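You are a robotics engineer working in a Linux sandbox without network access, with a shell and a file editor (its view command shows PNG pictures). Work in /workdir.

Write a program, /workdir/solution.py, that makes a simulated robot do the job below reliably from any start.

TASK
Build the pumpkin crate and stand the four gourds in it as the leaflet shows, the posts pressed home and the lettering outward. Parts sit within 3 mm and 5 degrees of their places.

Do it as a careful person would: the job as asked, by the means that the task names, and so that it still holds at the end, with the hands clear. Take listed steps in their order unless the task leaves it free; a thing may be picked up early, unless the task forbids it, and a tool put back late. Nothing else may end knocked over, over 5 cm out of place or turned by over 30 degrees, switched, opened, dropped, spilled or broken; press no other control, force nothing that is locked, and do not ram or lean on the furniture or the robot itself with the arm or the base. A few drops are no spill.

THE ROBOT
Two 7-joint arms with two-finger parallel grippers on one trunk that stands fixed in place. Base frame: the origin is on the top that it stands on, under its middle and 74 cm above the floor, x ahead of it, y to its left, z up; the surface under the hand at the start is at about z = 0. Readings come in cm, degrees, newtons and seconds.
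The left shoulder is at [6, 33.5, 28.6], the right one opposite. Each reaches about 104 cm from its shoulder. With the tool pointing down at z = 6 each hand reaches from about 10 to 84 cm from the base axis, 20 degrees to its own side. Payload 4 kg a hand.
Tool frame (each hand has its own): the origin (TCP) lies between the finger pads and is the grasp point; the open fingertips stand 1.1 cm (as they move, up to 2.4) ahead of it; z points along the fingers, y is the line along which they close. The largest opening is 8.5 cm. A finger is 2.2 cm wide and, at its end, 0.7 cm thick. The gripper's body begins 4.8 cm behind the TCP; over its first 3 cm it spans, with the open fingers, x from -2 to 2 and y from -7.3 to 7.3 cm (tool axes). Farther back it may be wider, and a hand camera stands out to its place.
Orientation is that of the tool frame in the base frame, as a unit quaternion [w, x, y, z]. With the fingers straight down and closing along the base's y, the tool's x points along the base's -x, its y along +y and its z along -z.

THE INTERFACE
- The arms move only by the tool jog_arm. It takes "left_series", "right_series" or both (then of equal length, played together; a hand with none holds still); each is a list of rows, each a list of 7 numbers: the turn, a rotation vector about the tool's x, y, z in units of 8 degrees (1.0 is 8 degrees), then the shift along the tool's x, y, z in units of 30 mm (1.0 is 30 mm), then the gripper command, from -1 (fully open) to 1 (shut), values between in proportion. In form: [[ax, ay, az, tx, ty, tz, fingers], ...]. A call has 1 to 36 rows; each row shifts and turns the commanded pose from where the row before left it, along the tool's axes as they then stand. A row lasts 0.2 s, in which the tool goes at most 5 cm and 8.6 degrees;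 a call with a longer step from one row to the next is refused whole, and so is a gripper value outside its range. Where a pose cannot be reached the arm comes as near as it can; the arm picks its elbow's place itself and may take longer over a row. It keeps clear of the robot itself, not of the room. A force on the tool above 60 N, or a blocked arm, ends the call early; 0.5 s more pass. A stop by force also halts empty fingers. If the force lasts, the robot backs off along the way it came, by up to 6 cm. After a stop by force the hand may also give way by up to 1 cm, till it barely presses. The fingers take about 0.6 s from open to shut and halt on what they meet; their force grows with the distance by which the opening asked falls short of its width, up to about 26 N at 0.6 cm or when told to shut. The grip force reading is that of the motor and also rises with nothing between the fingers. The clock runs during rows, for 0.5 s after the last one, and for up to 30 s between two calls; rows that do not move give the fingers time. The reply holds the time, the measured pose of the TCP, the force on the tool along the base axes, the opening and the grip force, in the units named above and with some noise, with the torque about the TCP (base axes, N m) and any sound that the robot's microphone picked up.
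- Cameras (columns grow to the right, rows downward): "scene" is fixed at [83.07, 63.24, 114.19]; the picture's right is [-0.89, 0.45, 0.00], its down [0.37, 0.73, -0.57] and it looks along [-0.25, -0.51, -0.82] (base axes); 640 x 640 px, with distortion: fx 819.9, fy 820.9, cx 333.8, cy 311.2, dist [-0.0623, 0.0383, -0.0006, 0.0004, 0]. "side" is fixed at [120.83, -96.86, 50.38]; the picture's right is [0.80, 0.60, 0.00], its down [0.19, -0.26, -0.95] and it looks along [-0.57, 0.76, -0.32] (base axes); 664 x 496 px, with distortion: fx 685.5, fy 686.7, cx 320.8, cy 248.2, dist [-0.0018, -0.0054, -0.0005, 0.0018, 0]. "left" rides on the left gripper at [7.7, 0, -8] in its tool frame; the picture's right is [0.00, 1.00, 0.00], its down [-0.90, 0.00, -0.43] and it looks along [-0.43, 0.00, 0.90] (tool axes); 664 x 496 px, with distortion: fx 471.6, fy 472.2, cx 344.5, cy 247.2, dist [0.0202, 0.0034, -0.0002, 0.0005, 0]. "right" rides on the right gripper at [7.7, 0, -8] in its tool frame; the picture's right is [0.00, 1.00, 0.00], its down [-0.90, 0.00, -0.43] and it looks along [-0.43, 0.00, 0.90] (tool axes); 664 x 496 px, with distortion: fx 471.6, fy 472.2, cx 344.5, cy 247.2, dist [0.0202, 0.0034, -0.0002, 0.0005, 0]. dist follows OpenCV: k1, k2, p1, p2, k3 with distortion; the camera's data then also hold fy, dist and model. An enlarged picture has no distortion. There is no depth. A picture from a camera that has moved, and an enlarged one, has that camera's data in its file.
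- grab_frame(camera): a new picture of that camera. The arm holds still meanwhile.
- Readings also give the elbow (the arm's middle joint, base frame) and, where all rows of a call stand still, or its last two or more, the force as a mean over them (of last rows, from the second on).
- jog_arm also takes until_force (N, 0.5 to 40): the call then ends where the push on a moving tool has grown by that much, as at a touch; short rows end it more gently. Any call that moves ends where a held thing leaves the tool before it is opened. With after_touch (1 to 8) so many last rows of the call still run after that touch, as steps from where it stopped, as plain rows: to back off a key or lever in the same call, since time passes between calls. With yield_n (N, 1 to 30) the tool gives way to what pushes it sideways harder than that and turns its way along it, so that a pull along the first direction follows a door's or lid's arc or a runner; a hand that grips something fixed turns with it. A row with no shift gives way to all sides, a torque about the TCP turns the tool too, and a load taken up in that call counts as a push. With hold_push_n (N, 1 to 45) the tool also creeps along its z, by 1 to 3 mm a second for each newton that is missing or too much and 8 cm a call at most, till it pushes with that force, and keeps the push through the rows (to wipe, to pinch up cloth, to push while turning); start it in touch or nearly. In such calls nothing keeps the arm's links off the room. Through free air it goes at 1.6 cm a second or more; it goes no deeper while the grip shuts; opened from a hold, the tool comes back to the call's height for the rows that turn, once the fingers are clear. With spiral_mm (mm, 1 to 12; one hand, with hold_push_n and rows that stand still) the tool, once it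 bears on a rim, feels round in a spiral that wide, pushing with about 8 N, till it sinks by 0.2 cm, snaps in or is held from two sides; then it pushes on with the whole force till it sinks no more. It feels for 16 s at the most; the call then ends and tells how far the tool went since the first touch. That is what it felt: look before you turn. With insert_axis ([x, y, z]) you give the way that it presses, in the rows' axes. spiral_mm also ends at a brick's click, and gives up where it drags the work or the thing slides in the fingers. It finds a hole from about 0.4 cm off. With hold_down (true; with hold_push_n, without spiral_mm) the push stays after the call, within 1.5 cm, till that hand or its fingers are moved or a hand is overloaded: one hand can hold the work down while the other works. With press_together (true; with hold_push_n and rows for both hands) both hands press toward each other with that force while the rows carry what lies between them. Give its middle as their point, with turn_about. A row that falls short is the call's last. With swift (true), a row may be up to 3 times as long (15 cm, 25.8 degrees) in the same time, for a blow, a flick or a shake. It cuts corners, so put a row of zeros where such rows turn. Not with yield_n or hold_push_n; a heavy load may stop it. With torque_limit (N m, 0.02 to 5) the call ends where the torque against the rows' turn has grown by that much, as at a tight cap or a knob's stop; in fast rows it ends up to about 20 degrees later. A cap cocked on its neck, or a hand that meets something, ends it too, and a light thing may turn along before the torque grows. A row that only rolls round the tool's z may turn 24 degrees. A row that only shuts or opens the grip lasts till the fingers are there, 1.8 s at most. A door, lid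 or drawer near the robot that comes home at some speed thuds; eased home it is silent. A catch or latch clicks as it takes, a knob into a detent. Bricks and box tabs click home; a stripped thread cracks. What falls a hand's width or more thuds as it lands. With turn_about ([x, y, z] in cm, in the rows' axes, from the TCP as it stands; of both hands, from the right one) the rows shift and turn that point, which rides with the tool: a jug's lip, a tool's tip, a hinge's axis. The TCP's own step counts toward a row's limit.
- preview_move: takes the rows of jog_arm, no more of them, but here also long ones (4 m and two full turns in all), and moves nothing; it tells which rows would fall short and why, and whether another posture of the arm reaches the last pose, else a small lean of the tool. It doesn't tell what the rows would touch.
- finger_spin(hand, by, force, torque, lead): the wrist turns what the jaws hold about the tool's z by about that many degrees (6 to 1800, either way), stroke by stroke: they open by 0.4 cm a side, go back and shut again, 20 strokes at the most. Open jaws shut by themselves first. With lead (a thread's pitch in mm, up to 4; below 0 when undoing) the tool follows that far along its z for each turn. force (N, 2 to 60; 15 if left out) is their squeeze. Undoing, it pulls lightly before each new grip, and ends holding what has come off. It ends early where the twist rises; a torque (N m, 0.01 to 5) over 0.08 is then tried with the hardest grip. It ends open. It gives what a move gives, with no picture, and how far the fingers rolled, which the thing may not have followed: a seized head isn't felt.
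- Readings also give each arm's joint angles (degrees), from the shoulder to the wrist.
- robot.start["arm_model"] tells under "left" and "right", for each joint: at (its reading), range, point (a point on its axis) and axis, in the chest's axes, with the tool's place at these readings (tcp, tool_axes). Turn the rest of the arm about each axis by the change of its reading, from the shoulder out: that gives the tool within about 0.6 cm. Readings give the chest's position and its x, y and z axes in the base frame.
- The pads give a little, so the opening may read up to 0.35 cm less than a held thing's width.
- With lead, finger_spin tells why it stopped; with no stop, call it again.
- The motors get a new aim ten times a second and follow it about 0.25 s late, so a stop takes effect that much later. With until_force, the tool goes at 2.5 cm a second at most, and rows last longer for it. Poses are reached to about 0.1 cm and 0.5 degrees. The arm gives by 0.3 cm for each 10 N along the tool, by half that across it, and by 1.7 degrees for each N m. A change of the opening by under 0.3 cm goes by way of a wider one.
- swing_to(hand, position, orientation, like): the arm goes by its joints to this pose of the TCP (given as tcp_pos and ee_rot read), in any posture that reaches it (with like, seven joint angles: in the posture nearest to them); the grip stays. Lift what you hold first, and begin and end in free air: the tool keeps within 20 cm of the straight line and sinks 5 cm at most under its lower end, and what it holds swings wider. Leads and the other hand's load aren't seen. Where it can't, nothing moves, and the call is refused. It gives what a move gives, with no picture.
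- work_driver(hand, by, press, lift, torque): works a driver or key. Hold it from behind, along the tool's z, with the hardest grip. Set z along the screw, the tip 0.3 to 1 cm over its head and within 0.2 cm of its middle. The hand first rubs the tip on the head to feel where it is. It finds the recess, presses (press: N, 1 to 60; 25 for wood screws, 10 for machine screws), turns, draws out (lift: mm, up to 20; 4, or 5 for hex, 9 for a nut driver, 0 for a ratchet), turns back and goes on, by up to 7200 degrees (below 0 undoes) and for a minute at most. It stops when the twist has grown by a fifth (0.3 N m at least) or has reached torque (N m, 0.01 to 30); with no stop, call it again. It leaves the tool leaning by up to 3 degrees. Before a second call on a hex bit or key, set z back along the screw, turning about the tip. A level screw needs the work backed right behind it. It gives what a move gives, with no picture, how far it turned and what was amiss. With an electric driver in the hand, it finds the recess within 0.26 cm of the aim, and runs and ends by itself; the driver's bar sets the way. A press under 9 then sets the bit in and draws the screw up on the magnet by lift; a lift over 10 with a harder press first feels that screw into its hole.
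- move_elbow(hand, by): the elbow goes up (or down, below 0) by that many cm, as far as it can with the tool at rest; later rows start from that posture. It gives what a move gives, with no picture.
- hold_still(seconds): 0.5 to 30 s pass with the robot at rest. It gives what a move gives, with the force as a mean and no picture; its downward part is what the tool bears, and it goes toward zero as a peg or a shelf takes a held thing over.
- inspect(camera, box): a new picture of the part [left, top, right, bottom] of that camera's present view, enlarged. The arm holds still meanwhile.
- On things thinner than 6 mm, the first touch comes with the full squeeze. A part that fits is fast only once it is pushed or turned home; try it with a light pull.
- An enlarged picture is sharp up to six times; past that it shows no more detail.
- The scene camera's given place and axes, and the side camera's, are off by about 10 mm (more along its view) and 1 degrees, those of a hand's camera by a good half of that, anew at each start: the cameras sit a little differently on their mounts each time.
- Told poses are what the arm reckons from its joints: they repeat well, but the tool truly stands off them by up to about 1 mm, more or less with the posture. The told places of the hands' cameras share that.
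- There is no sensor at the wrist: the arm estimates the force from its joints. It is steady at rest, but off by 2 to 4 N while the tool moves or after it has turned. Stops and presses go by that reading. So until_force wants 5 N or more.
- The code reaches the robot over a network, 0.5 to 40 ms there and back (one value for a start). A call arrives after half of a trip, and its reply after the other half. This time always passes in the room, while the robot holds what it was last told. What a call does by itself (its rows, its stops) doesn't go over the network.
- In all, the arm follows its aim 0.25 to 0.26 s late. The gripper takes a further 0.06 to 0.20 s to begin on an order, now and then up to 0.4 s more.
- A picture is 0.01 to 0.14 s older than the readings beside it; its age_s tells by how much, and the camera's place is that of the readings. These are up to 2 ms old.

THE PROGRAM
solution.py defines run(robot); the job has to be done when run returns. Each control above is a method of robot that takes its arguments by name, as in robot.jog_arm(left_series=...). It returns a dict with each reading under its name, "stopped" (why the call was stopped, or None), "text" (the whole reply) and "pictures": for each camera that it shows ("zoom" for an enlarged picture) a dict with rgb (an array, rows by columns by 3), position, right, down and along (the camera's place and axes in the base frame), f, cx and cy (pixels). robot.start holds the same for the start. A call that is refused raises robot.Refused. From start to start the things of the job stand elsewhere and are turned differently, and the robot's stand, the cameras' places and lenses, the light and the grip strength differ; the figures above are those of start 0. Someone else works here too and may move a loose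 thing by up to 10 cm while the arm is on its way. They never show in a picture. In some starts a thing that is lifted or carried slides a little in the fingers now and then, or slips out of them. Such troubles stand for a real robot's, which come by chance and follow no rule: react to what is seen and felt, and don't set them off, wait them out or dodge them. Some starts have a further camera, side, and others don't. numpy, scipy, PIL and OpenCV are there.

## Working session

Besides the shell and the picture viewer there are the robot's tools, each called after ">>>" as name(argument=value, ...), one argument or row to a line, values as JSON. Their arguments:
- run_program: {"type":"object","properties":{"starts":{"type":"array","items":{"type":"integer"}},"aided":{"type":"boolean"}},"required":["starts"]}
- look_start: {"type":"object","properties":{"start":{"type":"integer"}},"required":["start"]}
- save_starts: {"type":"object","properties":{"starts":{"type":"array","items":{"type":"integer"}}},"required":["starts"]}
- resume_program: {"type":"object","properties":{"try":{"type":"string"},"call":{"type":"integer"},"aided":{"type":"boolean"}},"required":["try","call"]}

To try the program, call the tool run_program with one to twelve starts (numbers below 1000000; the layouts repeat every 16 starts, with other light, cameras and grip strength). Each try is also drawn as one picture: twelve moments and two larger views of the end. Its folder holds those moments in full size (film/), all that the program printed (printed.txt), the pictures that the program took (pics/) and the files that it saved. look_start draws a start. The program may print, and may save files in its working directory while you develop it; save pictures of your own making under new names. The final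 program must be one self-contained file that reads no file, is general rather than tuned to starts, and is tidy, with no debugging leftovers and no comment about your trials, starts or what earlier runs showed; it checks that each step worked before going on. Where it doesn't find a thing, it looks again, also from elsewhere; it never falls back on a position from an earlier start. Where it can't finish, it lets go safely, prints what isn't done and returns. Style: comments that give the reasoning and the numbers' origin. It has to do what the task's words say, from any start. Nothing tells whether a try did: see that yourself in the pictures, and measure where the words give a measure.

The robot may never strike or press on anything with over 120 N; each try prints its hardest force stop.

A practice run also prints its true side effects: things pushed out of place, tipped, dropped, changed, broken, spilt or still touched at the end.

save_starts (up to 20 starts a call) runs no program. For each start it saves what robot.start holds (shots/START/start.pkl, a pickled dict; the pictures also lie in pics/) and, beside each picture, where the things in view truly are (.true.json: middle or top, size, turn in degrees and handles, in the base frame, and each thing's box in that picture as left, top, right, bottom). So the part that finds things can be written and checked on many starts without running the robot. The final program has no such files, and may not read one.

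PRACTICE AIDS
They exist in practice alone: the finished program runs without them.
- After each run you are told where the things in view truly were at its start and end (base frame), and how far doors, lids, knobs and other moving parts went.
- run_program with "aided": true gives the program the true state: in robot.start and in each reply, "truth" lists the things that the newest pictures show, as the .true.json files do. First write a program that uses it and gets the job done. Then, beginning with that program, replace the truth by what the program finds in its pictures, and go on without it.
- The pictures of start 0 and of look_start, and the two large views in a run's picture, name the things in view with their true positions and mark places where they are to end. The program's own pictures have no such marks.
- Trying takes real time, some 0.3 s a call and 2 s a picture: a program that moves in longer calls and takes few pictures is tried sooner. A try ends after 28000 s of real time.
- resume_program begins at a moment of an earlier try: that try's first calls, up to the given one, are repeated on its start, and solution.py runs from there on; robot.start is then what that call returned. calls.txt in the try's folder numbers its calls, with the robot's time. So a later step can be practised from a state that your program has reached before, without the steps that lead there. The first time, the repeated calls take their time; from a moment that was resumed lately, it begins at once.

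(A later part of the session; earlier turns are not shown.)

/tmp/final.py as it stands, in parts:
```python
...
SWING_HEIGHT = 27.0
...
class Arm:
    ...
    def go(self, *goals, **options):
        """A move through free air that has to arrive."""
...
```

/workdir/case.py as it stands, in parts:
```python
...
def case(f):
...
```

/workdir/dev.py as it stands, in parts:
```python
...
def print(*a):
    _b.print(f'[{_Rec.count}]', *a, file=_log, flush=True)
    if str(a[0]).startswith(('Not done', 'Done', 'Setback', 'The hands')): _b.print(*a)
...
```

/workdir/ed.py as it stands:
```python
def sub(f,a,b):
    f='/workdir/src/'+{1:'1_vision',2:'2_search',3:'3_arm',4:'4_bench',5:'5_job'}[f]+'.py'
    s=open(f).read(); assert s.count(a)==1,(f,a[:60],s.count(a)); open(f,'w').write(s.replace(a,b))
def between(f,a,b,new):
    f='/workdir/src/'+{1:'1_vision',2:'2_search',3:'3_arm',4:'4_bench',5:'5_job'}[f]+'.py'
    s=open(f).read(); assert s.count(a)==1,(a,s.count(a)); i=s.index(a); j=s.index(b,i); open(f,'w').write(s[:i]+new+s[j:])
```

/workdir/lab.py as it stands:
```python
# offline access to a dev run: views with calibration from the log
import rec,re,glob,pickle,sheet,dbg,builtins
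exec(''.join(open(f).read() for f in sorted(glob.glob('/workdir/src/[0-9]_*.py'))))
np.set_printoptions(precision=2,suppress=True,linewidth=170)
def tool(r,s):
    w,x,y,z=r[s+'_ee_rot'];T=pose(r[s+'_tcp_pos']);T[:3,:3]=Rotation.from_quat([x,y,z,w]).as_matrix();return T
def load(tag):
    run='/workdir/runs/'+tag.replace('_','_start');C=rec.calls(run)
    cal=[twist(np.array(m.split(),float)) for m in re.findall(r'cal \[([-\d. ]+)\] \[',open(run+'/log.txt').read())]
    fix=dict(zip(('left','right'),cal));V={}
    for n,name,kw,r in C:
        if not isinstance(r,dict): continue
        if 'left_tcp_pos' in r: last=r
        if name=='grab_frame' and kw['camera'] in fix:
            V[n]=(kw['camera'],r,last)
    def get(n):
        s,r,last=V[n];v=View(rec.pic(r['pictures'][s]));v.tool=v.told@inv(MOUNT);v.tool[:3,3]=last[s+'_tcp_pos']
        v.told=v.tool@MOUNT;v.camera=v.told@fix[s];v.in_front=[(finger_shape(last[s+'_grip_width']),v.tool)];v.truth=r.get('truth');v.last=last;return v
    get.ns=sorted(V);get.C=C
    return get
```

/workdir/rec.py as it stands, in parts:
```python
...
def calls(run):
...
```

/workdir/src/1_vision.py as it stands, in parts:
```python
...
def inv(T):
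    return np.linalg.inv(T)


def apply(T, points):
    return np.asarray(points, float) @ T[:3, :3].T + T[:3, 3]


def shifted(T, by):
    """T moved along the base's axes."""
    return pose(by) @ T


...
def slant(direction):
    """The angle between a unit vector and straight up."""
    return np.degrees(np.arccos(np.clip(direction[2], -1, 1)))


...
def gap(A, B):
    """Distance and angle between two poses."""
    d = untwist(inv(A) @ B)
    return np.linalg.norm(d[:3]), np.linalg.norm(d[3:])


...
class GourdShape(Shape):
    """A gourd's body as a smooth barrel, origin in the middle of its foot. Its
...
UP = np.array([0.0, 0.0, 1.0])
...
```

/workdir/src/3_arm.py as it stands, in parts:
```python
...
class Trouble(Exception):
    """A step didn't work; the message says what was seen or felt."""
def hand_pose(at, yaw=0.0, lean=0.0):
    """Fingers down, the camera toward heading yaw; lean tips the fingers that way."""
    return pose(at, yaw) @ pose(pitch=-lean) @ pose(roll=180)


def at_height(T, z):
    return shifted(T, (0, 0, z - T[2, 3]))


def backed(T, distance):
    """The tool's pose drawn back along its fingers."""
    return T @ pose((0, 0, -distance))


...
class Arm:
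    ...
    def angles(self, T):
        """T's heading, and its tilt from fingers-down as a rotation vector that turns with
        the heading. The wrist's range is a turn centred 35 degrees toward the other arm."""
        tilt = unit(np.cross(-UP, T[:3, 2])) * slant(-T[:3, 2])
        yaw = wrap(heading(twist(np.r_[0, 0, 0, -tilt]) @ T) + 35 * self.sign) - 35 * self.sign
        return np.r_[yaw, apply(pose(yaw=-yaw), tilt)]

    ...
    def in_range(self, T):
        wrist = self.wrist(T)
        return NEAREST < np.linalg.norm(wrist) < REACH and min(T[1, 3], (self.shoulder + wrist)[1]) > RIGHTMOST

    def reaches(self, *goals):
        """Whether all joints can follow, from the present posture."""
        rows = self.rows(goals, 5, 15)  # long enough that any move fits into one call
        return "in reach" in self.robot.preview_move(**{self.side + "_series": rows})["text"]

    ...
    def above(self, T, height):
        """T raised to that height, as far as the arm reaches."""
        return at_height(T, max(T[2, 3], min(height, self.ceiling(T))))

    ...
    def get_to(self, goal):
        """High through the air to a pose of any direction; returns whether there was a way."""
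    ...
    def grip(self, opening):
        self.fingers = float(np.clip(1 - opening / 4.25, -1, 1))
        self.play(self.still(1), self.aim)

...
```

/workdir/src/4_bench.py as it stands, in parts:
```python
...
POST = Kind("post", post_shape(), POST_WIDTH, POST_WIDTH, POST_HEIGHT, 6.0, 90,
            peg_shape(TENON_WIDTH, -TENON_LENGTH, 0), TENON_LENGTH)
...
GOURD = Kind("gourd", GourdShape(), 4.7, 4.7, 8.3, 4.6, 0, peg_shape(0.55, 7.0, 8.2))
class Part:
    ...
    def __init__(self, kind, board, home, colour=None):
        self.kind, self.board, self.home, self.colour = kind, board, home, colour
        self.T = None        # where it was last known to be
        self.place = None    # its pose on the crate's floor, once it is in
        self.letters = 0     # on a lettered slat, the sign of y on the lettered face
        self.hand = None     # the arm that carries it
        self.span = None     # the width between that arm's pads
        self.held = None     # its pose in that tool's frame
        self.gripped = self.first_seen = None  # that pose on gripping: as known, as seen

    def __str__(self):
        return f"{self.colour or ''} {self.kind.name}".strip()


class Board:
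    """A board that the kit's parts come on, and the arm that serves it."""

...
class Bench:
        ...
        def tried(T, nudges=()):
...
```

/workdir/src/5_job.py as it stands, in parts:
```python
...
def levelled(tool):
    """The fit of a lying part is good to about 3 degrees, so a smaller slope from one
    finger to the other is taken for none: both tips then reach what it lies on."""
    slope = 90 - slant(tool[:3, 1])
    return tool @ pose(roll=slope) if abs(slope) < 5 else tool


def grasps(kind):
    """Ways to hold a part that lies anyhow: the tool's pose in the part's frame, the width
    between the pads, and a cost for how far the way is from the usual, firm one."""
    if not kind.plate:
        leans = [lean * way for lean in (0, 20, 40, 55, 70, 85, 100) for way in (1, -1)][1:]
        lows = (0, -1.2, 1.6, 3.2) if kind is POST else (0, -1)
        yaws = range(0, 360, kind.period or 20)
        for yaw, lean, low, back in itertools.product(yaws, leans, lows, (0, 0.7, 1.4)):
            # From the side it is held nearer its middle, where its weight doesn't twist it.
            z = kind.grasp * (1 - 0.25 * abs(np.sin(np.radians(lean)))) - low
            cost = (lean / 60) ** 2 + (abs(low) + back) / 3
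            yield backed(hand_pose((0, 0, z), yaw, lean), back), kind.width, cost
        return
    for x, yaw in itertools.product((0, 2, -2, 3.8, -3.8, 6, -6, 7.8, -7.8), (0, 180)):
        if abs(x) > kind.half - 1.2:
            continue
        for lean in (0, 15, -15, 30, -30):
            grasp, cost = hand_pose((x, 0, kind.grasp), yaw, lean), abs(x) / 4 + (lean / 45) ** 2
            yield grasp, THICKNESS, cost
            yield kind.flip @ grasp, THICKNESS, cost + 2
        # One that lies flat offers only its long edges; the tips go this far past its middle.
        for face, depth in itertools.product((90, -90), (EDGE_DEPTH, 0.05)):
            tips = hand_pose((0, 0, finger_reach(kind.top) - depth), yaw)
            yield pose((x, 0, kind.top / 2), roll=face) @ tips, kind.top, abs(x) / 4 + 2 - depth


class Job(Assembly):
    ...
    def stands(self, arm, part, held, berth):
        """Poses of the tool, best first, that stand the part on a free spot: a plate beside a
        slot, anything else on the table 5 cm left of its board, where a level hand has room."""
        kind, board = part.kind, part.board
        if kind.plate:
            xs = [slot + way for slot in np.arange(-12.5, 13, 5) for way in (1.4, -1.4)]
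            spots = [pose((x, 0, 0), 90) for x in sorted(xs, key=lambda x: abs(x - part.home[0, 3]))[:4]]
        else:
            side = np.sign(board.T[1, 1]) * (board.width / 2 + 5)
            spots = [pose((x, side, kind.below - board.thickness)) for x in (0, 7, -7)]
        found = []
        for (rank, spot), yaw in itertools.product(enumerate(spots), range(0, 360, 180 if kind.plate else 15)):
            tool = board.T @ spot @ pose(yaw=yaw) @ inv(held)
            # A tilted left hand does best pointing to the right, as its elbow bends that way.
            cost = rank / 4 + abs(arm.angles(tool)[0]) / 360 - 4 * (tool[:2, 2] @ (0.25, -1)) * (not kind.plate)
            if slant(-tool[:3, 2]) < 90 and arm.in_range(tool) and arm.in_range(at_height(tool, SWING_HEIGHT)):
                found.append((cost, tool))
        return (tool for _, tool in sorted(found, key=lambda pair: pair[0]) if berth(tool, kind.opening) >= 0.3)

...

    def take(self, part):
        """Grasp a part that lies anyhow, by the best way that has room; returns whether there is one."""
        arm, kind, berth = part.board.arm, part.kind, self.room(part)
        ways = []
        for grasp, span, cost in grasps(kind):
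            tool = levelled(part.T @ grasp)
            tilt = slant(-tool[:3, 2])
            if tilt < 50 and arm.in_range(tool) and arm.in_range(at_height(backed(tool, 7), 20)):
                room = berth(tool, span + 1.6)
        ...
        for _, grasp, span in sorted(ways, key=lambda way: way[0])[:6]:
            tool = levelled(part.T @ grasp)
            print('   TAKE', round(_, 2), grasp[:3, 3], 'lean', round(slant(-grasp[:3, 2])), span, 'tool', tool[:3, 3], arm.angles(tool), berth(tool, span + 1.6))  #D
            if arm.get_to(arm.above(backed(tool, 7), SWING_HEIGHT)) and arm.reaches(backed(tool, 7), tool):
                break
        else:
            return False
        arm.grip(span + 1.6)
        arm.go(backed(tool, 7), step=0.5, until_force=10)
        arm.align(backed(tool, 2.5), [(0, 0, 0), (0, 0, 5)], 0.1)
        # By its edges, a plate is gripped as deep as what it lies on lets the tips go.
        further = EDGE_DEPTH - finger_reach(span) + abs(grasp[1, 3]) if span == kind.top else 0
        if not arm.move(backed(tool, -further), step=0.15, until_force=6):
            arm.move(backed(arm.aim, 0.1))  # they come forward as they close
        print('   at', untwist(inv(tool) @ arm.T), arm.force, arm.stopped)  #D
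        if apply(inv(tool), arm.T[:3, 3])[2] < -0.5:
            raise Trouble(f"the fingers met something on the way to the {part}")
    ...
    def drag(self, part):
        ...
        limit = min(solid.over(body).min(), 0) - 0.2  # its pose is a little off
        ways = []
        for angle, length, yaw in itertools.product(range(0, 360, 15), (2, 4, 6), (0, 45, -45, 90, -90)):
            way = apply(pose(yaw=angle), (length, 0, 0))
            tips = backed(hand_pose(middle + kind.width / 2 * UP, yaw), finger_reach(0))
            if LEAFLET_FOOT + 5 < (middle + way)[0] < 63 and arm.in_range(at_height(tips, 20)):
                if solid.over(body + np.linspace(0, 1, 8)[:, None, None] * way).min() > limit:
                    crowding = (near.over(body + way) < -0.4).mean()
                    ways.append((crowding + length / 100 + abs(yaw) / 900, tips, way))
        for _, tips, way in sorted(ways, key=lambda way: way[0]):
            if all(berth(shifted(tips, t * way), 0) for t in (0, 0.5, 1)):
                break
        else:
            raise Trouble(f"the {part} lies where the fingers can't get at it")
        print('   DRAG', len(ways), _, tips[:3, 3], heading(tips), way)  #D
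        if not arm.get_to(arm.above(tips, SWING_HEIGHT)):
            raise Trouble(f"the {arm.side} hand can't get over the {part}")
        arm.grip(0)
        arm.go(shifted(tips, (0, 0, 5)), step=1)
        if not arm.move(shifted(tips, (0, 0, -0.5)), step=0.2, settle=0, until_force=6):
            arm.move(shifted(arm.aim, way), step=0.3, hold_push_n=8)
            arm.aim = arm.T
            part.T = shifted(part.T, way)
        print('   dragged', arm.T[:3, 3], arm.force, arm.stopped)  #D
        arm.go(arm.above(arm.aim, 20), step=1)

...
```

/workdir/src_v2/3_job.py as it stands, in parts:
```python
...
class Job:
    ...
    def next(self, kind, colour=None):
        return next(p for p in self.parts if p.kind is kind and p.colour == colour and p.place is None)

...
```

```bash
cd /workdir && cat case.py; sed -n '/    def take(self/,/    def turn_up/p' src/5_job.py | head -5 >/dev/null; python - <<'E'
from ed import *
between(5,'def grasps(kind):','    for x, yaw in itertools.product((0, 2, -2','''def grasps(kind, T):
    """Ways to hold a part that lies anyhow, at T: the tool's pose in the part's frame, the
    width between the pads, and a cost for how far the way is from the usual, firm one."""
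    if kind is GOURD:
        # In the crate the walls may leave room only for a grip askew to its axis, above
        # its waist. The width then grows to the body's length of 7 cm.
        for yaw, high in itertools.product(range(0, 360, 10), (0.7, 1.4, 2.1)):
            grasp = inv(T) @ hand_pose(apply(T, GourdShape.WAIST * UP) + high * UP, yaw)
            askew = abs(grasp[2, 1])
            yield grasp, min(kind.width + 2.7 * askew ** 1.3, 7.0), 3 + 3 * askew + high
    if not kind.plate:
        leans = [lean * way for lean in (0, 20, 40, 55, 70, 85, 100) for way in (1, -1)][1:]
        lows = (0, -1.2, 1.6, 3.2) if kind is POST else (0, -1)
        yaws = range(0, 360, kind.period or 20)
        for yaw, lean, low, back in itertools.product(yaws, leans, lows, (0, 0.7, 1.4)):
            # From the side it is held nearer its middle, where its weight doesn't twist it.
            z = kind.grasp * (1 - 0.25 * abs(np.sin(np.radians(lean)))) - low
            cost = (lean / 60) ** 2 + (abs(low) + back) / 3
            yield backed(hand_pose((0, 0, z), yaw, lean), back), kind.width, cost
        return
''')
between(5,'    def take(self, part):','        arm.go(backed(tool, 7), step=0.5','''    def ways_to_take(self, part, spare):
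        """The grasps that have room with the fingers so much wider than the part, best first."""
        arm, kind, berth = part.board.arm, part.kind, self.room(part)
        ways = []
        for grasp, span, cost in grasps(kind, part.T):
            tool = levelled(part.T @ grasp)
            tilt = slant(-tool[:3, 2])
            if tilt < 50 and arm.in_range(tool) and arm.in_range(at_height(backed(tool, 7), 20)):
                room = berth(tool, min(span + spare, 8.5))
                if room:
                    laid_down = not kind.plate and next(self.stands(arm, part, inv(grasp), berth), None) is None
                    awkward = (abs(arm.angles(tool)[0] + 35 * arm.sign) / 180) ** 2
                    cost += (tilt / 30) ** 2 + awkward - 3 * room + 4 * laid_down + 2 * part.tries(tool)
                    ways.append((cost, tool, grasp, span, min(span + spare, 8.5)))
        print('   ways', spare, len(ways), np.sort([way[0] for way in ways])[:3])  #D
        return [way[1:] for way in sorted(ways, key=lambda way: way[0])]

    def take(self, part):
        """Grasp a part that lies anyhow, by the best way that has room; returns whether there is one."""
        arm, kind = part.board.arm, part.kind
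        for tool, grasp, span, opening in (self.ways_to_take(part, 1.6) or self.ways_to_take(part, 0.8))[:6]:
            print('   TAKE', grasp[:3, 3], 'lean', round(slant(-grasp[:3, 2])), span, 'tool', tool[:3, 3], arm.angles(tool))  #D
            if arm.get_to(arm.above(backed(tool, 7), SWING_HEIGHT)) and arm.reaches(backed(tool, 7), tool):
                break
        else:
            return False
        part.tried.append(tool)
        arm.grip(opening)
''')
sub(5,'''        kind, board = part.kind, part.board
        if kind.plate:
            xs =''','''        kind, board = part.kind, part.board
        if abs(held[1, 2]) > 0.2 and not kind.plate:
            return iter(())  # gripped askew, it may have turned in the fingers
        if kind.plate:
            xs =''')
sub(5,'''                    ways.append((crowding + length / 100 + abs(yaw) / 900, tips, way))
''','''                    tries = part.tries(shifted(tips, way))
                    ways.append((crowding + length / 100 + abs(yaw) / 900 + tries, tips, way))
''')
sub(5,'''            raise Trouble(f"the {arm.side} hand can't get over the {part}")
        arm.grip(0)
''','''            raise Trouble(f"the {arm.side} hand can't get over the {part}")
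        part.tried.append(shifted(tips, way))
        arm.grip(0)
''')
sub(4,'''        self.gripped = self.first_seen = None  # that pose on gripping: as known, as seen

''','''        self.gripped = self.first_seen = None  # that pose on gripping: as known, as seen
        self.tried = []      # where the tool has gone to take or drag it after a fall

    def tries(self, tool):
        """How often the tool has been near this pose before: what failed is likely to fail again."""
        return sum(distance < 1.5 and angle < 15 for distance, angle in (gap(tool, T) for T in self.tried))

''')
E
cat > t30.py <<'E'
from case import *
import sys,types,rec
for f in sys.argv[1:]:
    d,b,part,vs=case(f)
    C=rec.calls(os.path.dirname(f)) if 0 else None
    builtins.print(f,part,apply(inv(b.floor),apply(d['found'][0],part.kind.middle)),(inv(b.floor)@d['found'][0])[:3,2])
    part.T=d['found'][0];t=time.time()
    for sp in (1.6,.8):
        w=b.ways_to_take(part,sp)
        if w: builtins.print('   ',b.left.angles(w[0][0]),w[0][0][:3,3],w[0][2:],round(time.time()-t));break
E
```

```text
# offline search cases dumped by replay.py / dev hook
from lab import *
import time,sys,functools
builtins_print=print
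K={k.name:k for k in (POST,PANEL,SLAT,GOURD)}
_load=functools.cache(load)
def case(f):
    d=pickle.load(open(f,'rb'));d.setdefault('tag',f.split('/')[-2].replace('_start','_'));g=_load(d['tag']);vs=[g(n) for n in d['ns'][-len(d['cams']):]]
    for v,c in zip(vs,d['cams']): v.camera=c
    b=Job.__new__(Job);b.floor=d['floor'];b.boards=Board(None,19,1.8),Board(None,21.5,1.5)
    for bo,T in zip(b.boards,d['boards']): bo.T=T
    b.parts=[]
    for n,c,T,pl,le in d['parts']:
        p=Part(K[n],b.boards[K[n].plate],None,c);p.T,p.place,p.letters=T,pl,le;b.parts.append(p)
    return d,b,b.parts[d['k']],vs
```

```bash
cd /workdir && ls && wc -l src/*.py && cat build.sh && cat t30.py && cat case.py
```

```text
__pycache__
bench.py
build.sh
case.py
cases
dbg.py
dev.py
drop.py
e1.py
e2.py
e3.py
e4.py
e5.py
e6.py
e7.py
ed.py
fake.py
finder.py
held.py
jn.py
lab.py
lg.sh
lib0.py
margins.py
mkresume.py
moved.py
pics
rec.py
replay.py
res.py
runs
set1.txt
sheet.py
shots
show.py
snd.py
solution.py
src
src_v2
src_v3
src_v3b
src_v4a
src_v4b
src_v5a
src_v5b
start0
t1.py
t10.py
t11.py
t12.py
t13.py
t14.py
t15.py
t16.py
t17.py
t18.py
t19.py
t2.py
t20.py
t21.py
t22.py
t23.py
t24.py
t25.py
t26.py
t27.py
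t28.py
t29.py
t3.py
t30.py
t4.py
t5.py
t6.py
t7.py
t8.py
t9.py
v
   674 src/1_vision.py
   235 src/2_search.py
   248 src/3_arm.py
   479 src/4_bench.py
   661 src/5_job.py
  2297 total
#!/bin/sh
cd /workdir
if [ "$1" = final ]; then cat src/[0-9]_*.py | grep -v '#D$' > solution.py; else cat src/[0-9]_*.py "$@" dev.py > solution.py; fi
python -m py_compile solution.py && wc -l solution.py
from case import *
import sys,types,rec
for f in sys.argv[1:]:
    d,b,part,vs=case(f)
    C=rec.calls(os.path.dirname(f)) if 0 else None
    builtins.print(f,part,apply(inv(b.floor),apply(d['found'][0],part.kind.middle)),(inv(b.floor)@d['found'][0])[:3,2])
    part.T=d['found'][0];t=time.time()
    for sp in (1.6,.8):
        w=b.ways_to_take(part,sp)
        if w: builtins.print('   ',b.left.angles(w[0][0]),w[0][0][:3,3],w[0][2:],round(time.time()-t));break
# offline search cases dumped by replay.py / dev hook
from lab import *
import time,sys,functools
builtins_print=print
K={k.name:k for k in (POST,PANEL,SLAT,GOURD)}
_load=functools.cache(load)
def case(f):
    d=pickle.load(open(f,'rb'));d.setdefault('tag',f.split('/')[-2].replace('_start','_'));g=_load(d['tag']);vs=[g(n) for n in d['ns'][-len(d['cams']):]]
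    for v,c in zip(vs,d['cams']): v.camera=c
    b=Job.__new__(Job);b.floor=d['floor'];b.boards=Board(None,19,1.8),Board(None,21.5,1.5)
    for bo,T in zip(b.boards,d['boards']): bo.T=T
    b.parts=[]
    for n,c,T,pl,le in d['parts']:
        p=Part(K[n],b.boards[K[n].plate],None,c);p.T,p.place,p.letters=T,pl,le;b.parts.append(p)
    return d,b,b.parts[d['k']],vs
```

```bash
cd /workdir && cat src/3_arm.py
```

```text
# ---------------------------------------------------------------- arms

# The hand camera in the tool's frame, as given; calibration finds the rest.
MOUNT = pose((7.69, 0, -8.055), pitch=-25.5) @ pose(yaw=90)
# From the arm model: shoulder to elbow, elbow to wrist, wrist to TCP; and shoulder to
# wrist with the elbow 2 cm short of fully bent and of straight.
UPPER_ARM, FOREARM, HAND_LENGTH = 42.1, 31.4, 31.0
NEAREST, REACH = 27.0, 71.5
# A wall runs along the table's right edge, 60 cm or more from the robot's middle. The
# wrist is 5 cm thick about its middle, and the open hand 7.3 cm.
RIGHTMOST = -52.0
# A swing may sink by 5 cm and the camera hang 10.5 cm under the TCP; gourds reach 10.1.
SWING_HEIGHT = 27.0


class Trouble(Exception):
    """A step didn't work; the message says what was seen or felt."""


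def hand_pose(at, yaw=0.0, lean=0.0):
    """Fingers down, the camera toward heading yaw; lean tips the fingers that way."""
    return pose(at, yaw) @ pose(pitch=-lean) @ pose(roll=180)


def at_height(T, z):
    return shifted(T, (0, 0, z - T[2, 3]))


def backed(T, distance):
    """The tool's pose drawn back along its fingers."""
    return T @ pose((0, 0, -distance))


def aimed(T, point, target):
    """The tool's pose shifted so that this point of the camera's frame is at the target."""
    return shifted(T, target - apply(T @ MOUNT, point))


class Arm:
    """One arm, moved by poses of its tool: `T` is the measured one, `aim` the commanded one."""

    def __init__(self, robot, side):
        self.robot, self.side = robot, side
        self.sign = 1 if side == "left" else -1
        self.shoulder = apply(pose(robot.start["chest position"]), (6, 33.5 * self.sign, 0))
        self.fingers = -1.0
        self.fix = np.eye(4)
        self.read(robot.start)
        self.aim = self.T

    def read(self, reply):
        w, x, y, z = reply[self.side + "_ee_rot"]
        self.T = pose(reply[self.side + "_tcp_pos"])
        self.T[:3, :3] = Rotation.from_quat([x, y, z, w]).as_matrix()
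        self.opening = reply[self.side + "_grip_width"]
        self.elbow = np.array(reply[self.side + "_elbow"], float)
        self.stopped, self.heard = reply.get("stopped"), reply.get("heard") or ""
        self.force = np.array(reply[self.side + "_contact_force"], float)  #D

    def angles(self, T):
        """T's heading, and its tilt from fingers-down as a rotation vector that turns with
        the heading. The wrist's range is a turn centred 35 degrees toward the other arm."""
        tilt = unit(np.cross(-UP, T[:3, 2])) * slant(-T[:3, 2])
        yaw = wrap(heading(twist(np.r_[0, 0, 0, -tilt]) @ T) + 35 * self.sign) - 35 * self.sign
        return np.r_[yaw, apply(pose(yaw=-yaw), tilt)]

    def rows(self, goals, step, turn=8.0):
        """Rows along straight lines through the goals, turning the way the wrist is free to."""
        rows, last = [], self.aim
        for start, goal in zip((self.aim, *goals), goals):
            first, way = self.angles(start), goal[:3, 3] - start[:3, 3]
            change = self.angles(goal) - first
            if gap(start, goal)[1] < 20:
                change[0] = wrap(change[0])
            angle = abs(change[0]) + np.linalg.norm(change[1:])
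            count = int(max(1, np.ceil(np.linalg.norm(way) / step - 1e-3), np.ceil(angle / turn)))
            for t in np.arange(1, count + 1) / count:
                yaw, *tilt = first + t * change
                T = pose(start[:3, 3] + t * way, yaw) @ twist(np.r_[0, 0, 0, tilt]) @ pose(roll=180)
                d = untwist(inv(last) @ T)
                rows.append([*(d[3:] / 8).tolist(), *(d[:3] / 3).tolist(), self.fingers])
                last = T
        return rows

    def still(self, count):
        return [[0.0] * 6 + [self.fingers]] * count

    def play(self, rows, goal, **options):
        """Rows add up from the commanded pose, which `aim` keeps track of."""
        for first in range(0, len(rows), 36):
            self.read(self.robot.jog_arm(**{self.side + "_series": rows[first:first + 36]}, **options))
            if self.stopped:
                break
        self.aim = self.T if self.stopped else goal
        return not self.stopped

    def move(self, *goals, step=4.0, settle=3, **options):
        """Returns whether the move ran to its end."""
        return self.play(self.rows(goals, step) + self.still(settle), goals[-1], **options)

    def go(self, *goals, **options):
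        """A move through free air that has to arrive."""
        for _ in range(2):
            if not self.move(*goals, **options):
                raise Trouble(f"the {self.side} arm was {self.stopped}")
            distance, angle = gap(self.T, goals[-1])
            if distance < 0.3 and angle < 1.0:
                return
            self.aim, goals = self.T, goals[-1:]
        if distance > 0.6 or angle > 2.0:
            raise Trouble(f"the {self.side} arm fell {distance:.1f} cm and {angle:.0f} degrees short")

    def wrist(self, T):
        """From the shoulder to the wrist, with the tool at T."""
        return apply(T, (0, 0, -HAND_LENGTH)) - self.shoulder

    def in_range(self, T):
        wrist = self.wrist(T)
        return NEAREST < np.linalg.norm(wrist) < REACH and min(T[1, 3], (self.shoulder + wrist)[1]) > RIGHTMOST

    def reaches(self, *goals):
        """Whether all joints can follow, from the present posture."""
        rows = self.rows(goals, 5, 15)  # long enough that any move fits into one call
        return "in reach" in self.robot.preview_move(**{self.side + "_series": rows})["text"]

    def ceiling(self, T):
        """The greatest height at which the arm still reaches this pose."""
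        wrist = self.wrist(T)
        return T[2, 3] - wrist[2] + np.sqrt(max(REACH ** 2 - wrist[:2] @ wrist[:2], 0))

    def above(self, T, height):
        """T raised to that height, as far as the arm reaches."""
        return at_height(T, max(T[2, 3], min(height, self.ceiling(T))))

    def within_reach(self, T):
        """T, drawn level toward the shoulder as far as the arm's reach asks."""
        wrist = self.wrist(T)
        excess = np.linalg.norm(wrist[:2]) - np.sqrt(max(REACH ** 2 - wrist[2] ** 2, 0))
        return shifted(T, -max(excess, 0) * unit(wrist * (1, 1, 0)))

    def raise_elbow(self):
        """Turns of the hand swing the elbow sideways bit by bit, toward the room."""
        axis = unit(self.wrist(self.T))
        out = unit(np.cross(axis, np.cross(self.elbow - self.shoulder, axis)))
        if out @ unit(UP - axis * axis[2]) < np.cos(np.radians(28)):
            self.read(self.robot.move_elbow(hand=self.side, by=30))

    def travel(self, goal, height, step=4.0):
        """Up to that height, across, and down to the goal."""
        up, over = self.above(self.aim, height), self.above(goal, height)
        yaws = self.angles(up)[0], self.angles(goal)[0]
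        if abs(yaws[1] - yaws[0]) > 110:
            middle = pose((up[:3, 3] + over[:3, 3]) / 2, np.mean(yaws)) @ pose(roll=180)
            self.go(up, middle, step=step)
            self.raise_elbow()
            up = middle
        self.go(up, over, goal, step=step)
        self.raise_elbow()

    def posture(self, T):
        """The joint angles for T with the elbow straight above the line from shoulder to wrist.
        The arm's links roll and bend in turn; the left arm's rolls count the other way."""
        wrist = self.wrist(T)
        distance = np.clip(np.linalg.norm(wrist), NEAREST, REACH)

        def corner(a, b, opposite):
            return np.degrees(np.arccos((a * a + b * b - opposite * opposite) / (2 * a * b)))

        azimuth = np.degrees(np.arctan2(wrist[1], wrist[0]))
        shoulder = slant(unit(wrist)) - corner(UPPER_ARM, distance, FOREARM)
        elbow = 180 - corner(UPPER_ARM, FOREARM, distance)
        rest = inv(pose(yaw=azimuth, pitch=shoulder + elbow)) @ T
        roll, bend, spin = Rotation.from_matrix(rest[:3, :3]).as_euler("ZYZ", degrees=True)
        if abs(roll) > 150:  # the same direction, with the wrist bent the other way
            roll, bend, spin = wrap(roll + 180), -bend, spin + 180
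        return [-self.sign * azimuth, shoulder, 0, elbow, self.sign * roll, bend, self.sign * wrap(spin - 180)]

    def swing(self, goal):
        """Go by the joints, for large changes of the hand's direction. Returns whether
        there was a way."""
        x, y, z, w = Rotation.from_matrix(goal[:3, :3]).as_quat().tolist()
        try:
            self.read(self.robot.swing_to(hand=self.side, position=goal[:3, 3].tolist(),
                                          orientation=[w, x, y, z], like=list(map(float, self.posture(goal)))))
        except self.robot.Refused:
            return False
        self.aim = self.T
        print('    swing', self.side, goal[:3, 3], self.angles(goal), np.round(gap(self.T, goal), 2), self.robot.last[self.side + '_joint angles'], self.elbow, self.stopped)  #D
        if self.stopped:
            raise Trouble(f"the {self.side} arm was {self.stopped}")
        self.raise_elbow()
        return True

    def get_to(self, goal):
        """High through the air to a pose of any direction; returns whether there was a way."""
        if self.swing(goal):
            return True
        if not self.reaches(goal):
            return False
        self.travel(goal, goal[2, 3])
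        return True

    def park(self):
        """Out of the other arm's way, in the usual posture. The shoulder can also point the
        upper arm with its first joint half a turn round, next to that joint's limit. From
        there the way back leads through a pose with the upper arm upright."""
        if self.aim[2, 3] < SWING_HEIGHT - 5:
            self.move(self.above(self.aim, SWING_HEIGHT - 5))
        rest = hand_pose((52, 48 * self.sign, 32), 0, 10)
        if not self.swing(rest):
            self.get_to(hand_pose((42, 44 * self.sign, 33), 0, 10))
            if not self.get_to(rest):
                raise Trouble(f"the {self.side} arm found no way to its resting place")

    def align(self, goal, points, tolerance):
        """Bring these points of the tool's frame to within tolerance, sideways, of
        where they are at the goal. The joints stick against steps under 0.7 mm
        or 0.4 degrees, so each correction goes by way of a detour."""
        if gap(self.aim, goal)[0] > 0.3:
            self.go(goal, step=1)
        for attempt in range(10):
            miss = np.linalg.norm((apply(goal, points) - apply(self.T, points))[:, :2], axis=1).max()
            if miss < tolerance * (1 + 0.1 * attempt):
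                break
            # Part of the miss is chance, which it would be wrong to correct in full.
            error = untwist(inv(self.T) @ goal) * (1.0 if attempt == 0 else 0.6)
            aim = self.aim @ twist(error)
            if not self.move(shifted(aim @ pose(yaw=2.5), (0, 0, 0.5)), aim):
                raise Trouble(f"the {self.side} arm was {self.stopped}")
        print('    align', attempt, round(miss, 3), untwist(inv(goal) @ self.T))  #D
        self.aim = goal  # from here on, steps count from where the tool is

    def grip(self, opening):
        self.fingers = float(np.clip(1 - opening / 4.25, -1, 1))
        self.play(self.still(1), self.aim)

    def look(self):
        """The picture's axes are finer than the orientation reading, and the TCP
        reading is what moves are measured by, so the view takes one of each."""
        view = View(self.robot.grab_frame(camera=self.side)["pictures"][self.side])
        view.tool = view.told @ inv(MOUNT)
        view.tool[:3, 3] = self.T[:3, 3]
        view.told = view.tool @ MOUNT
        view.camera = view.told @ self.fix
        view.in_front = [(finger_shape(self.opening), view.tool)]
        return view
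```

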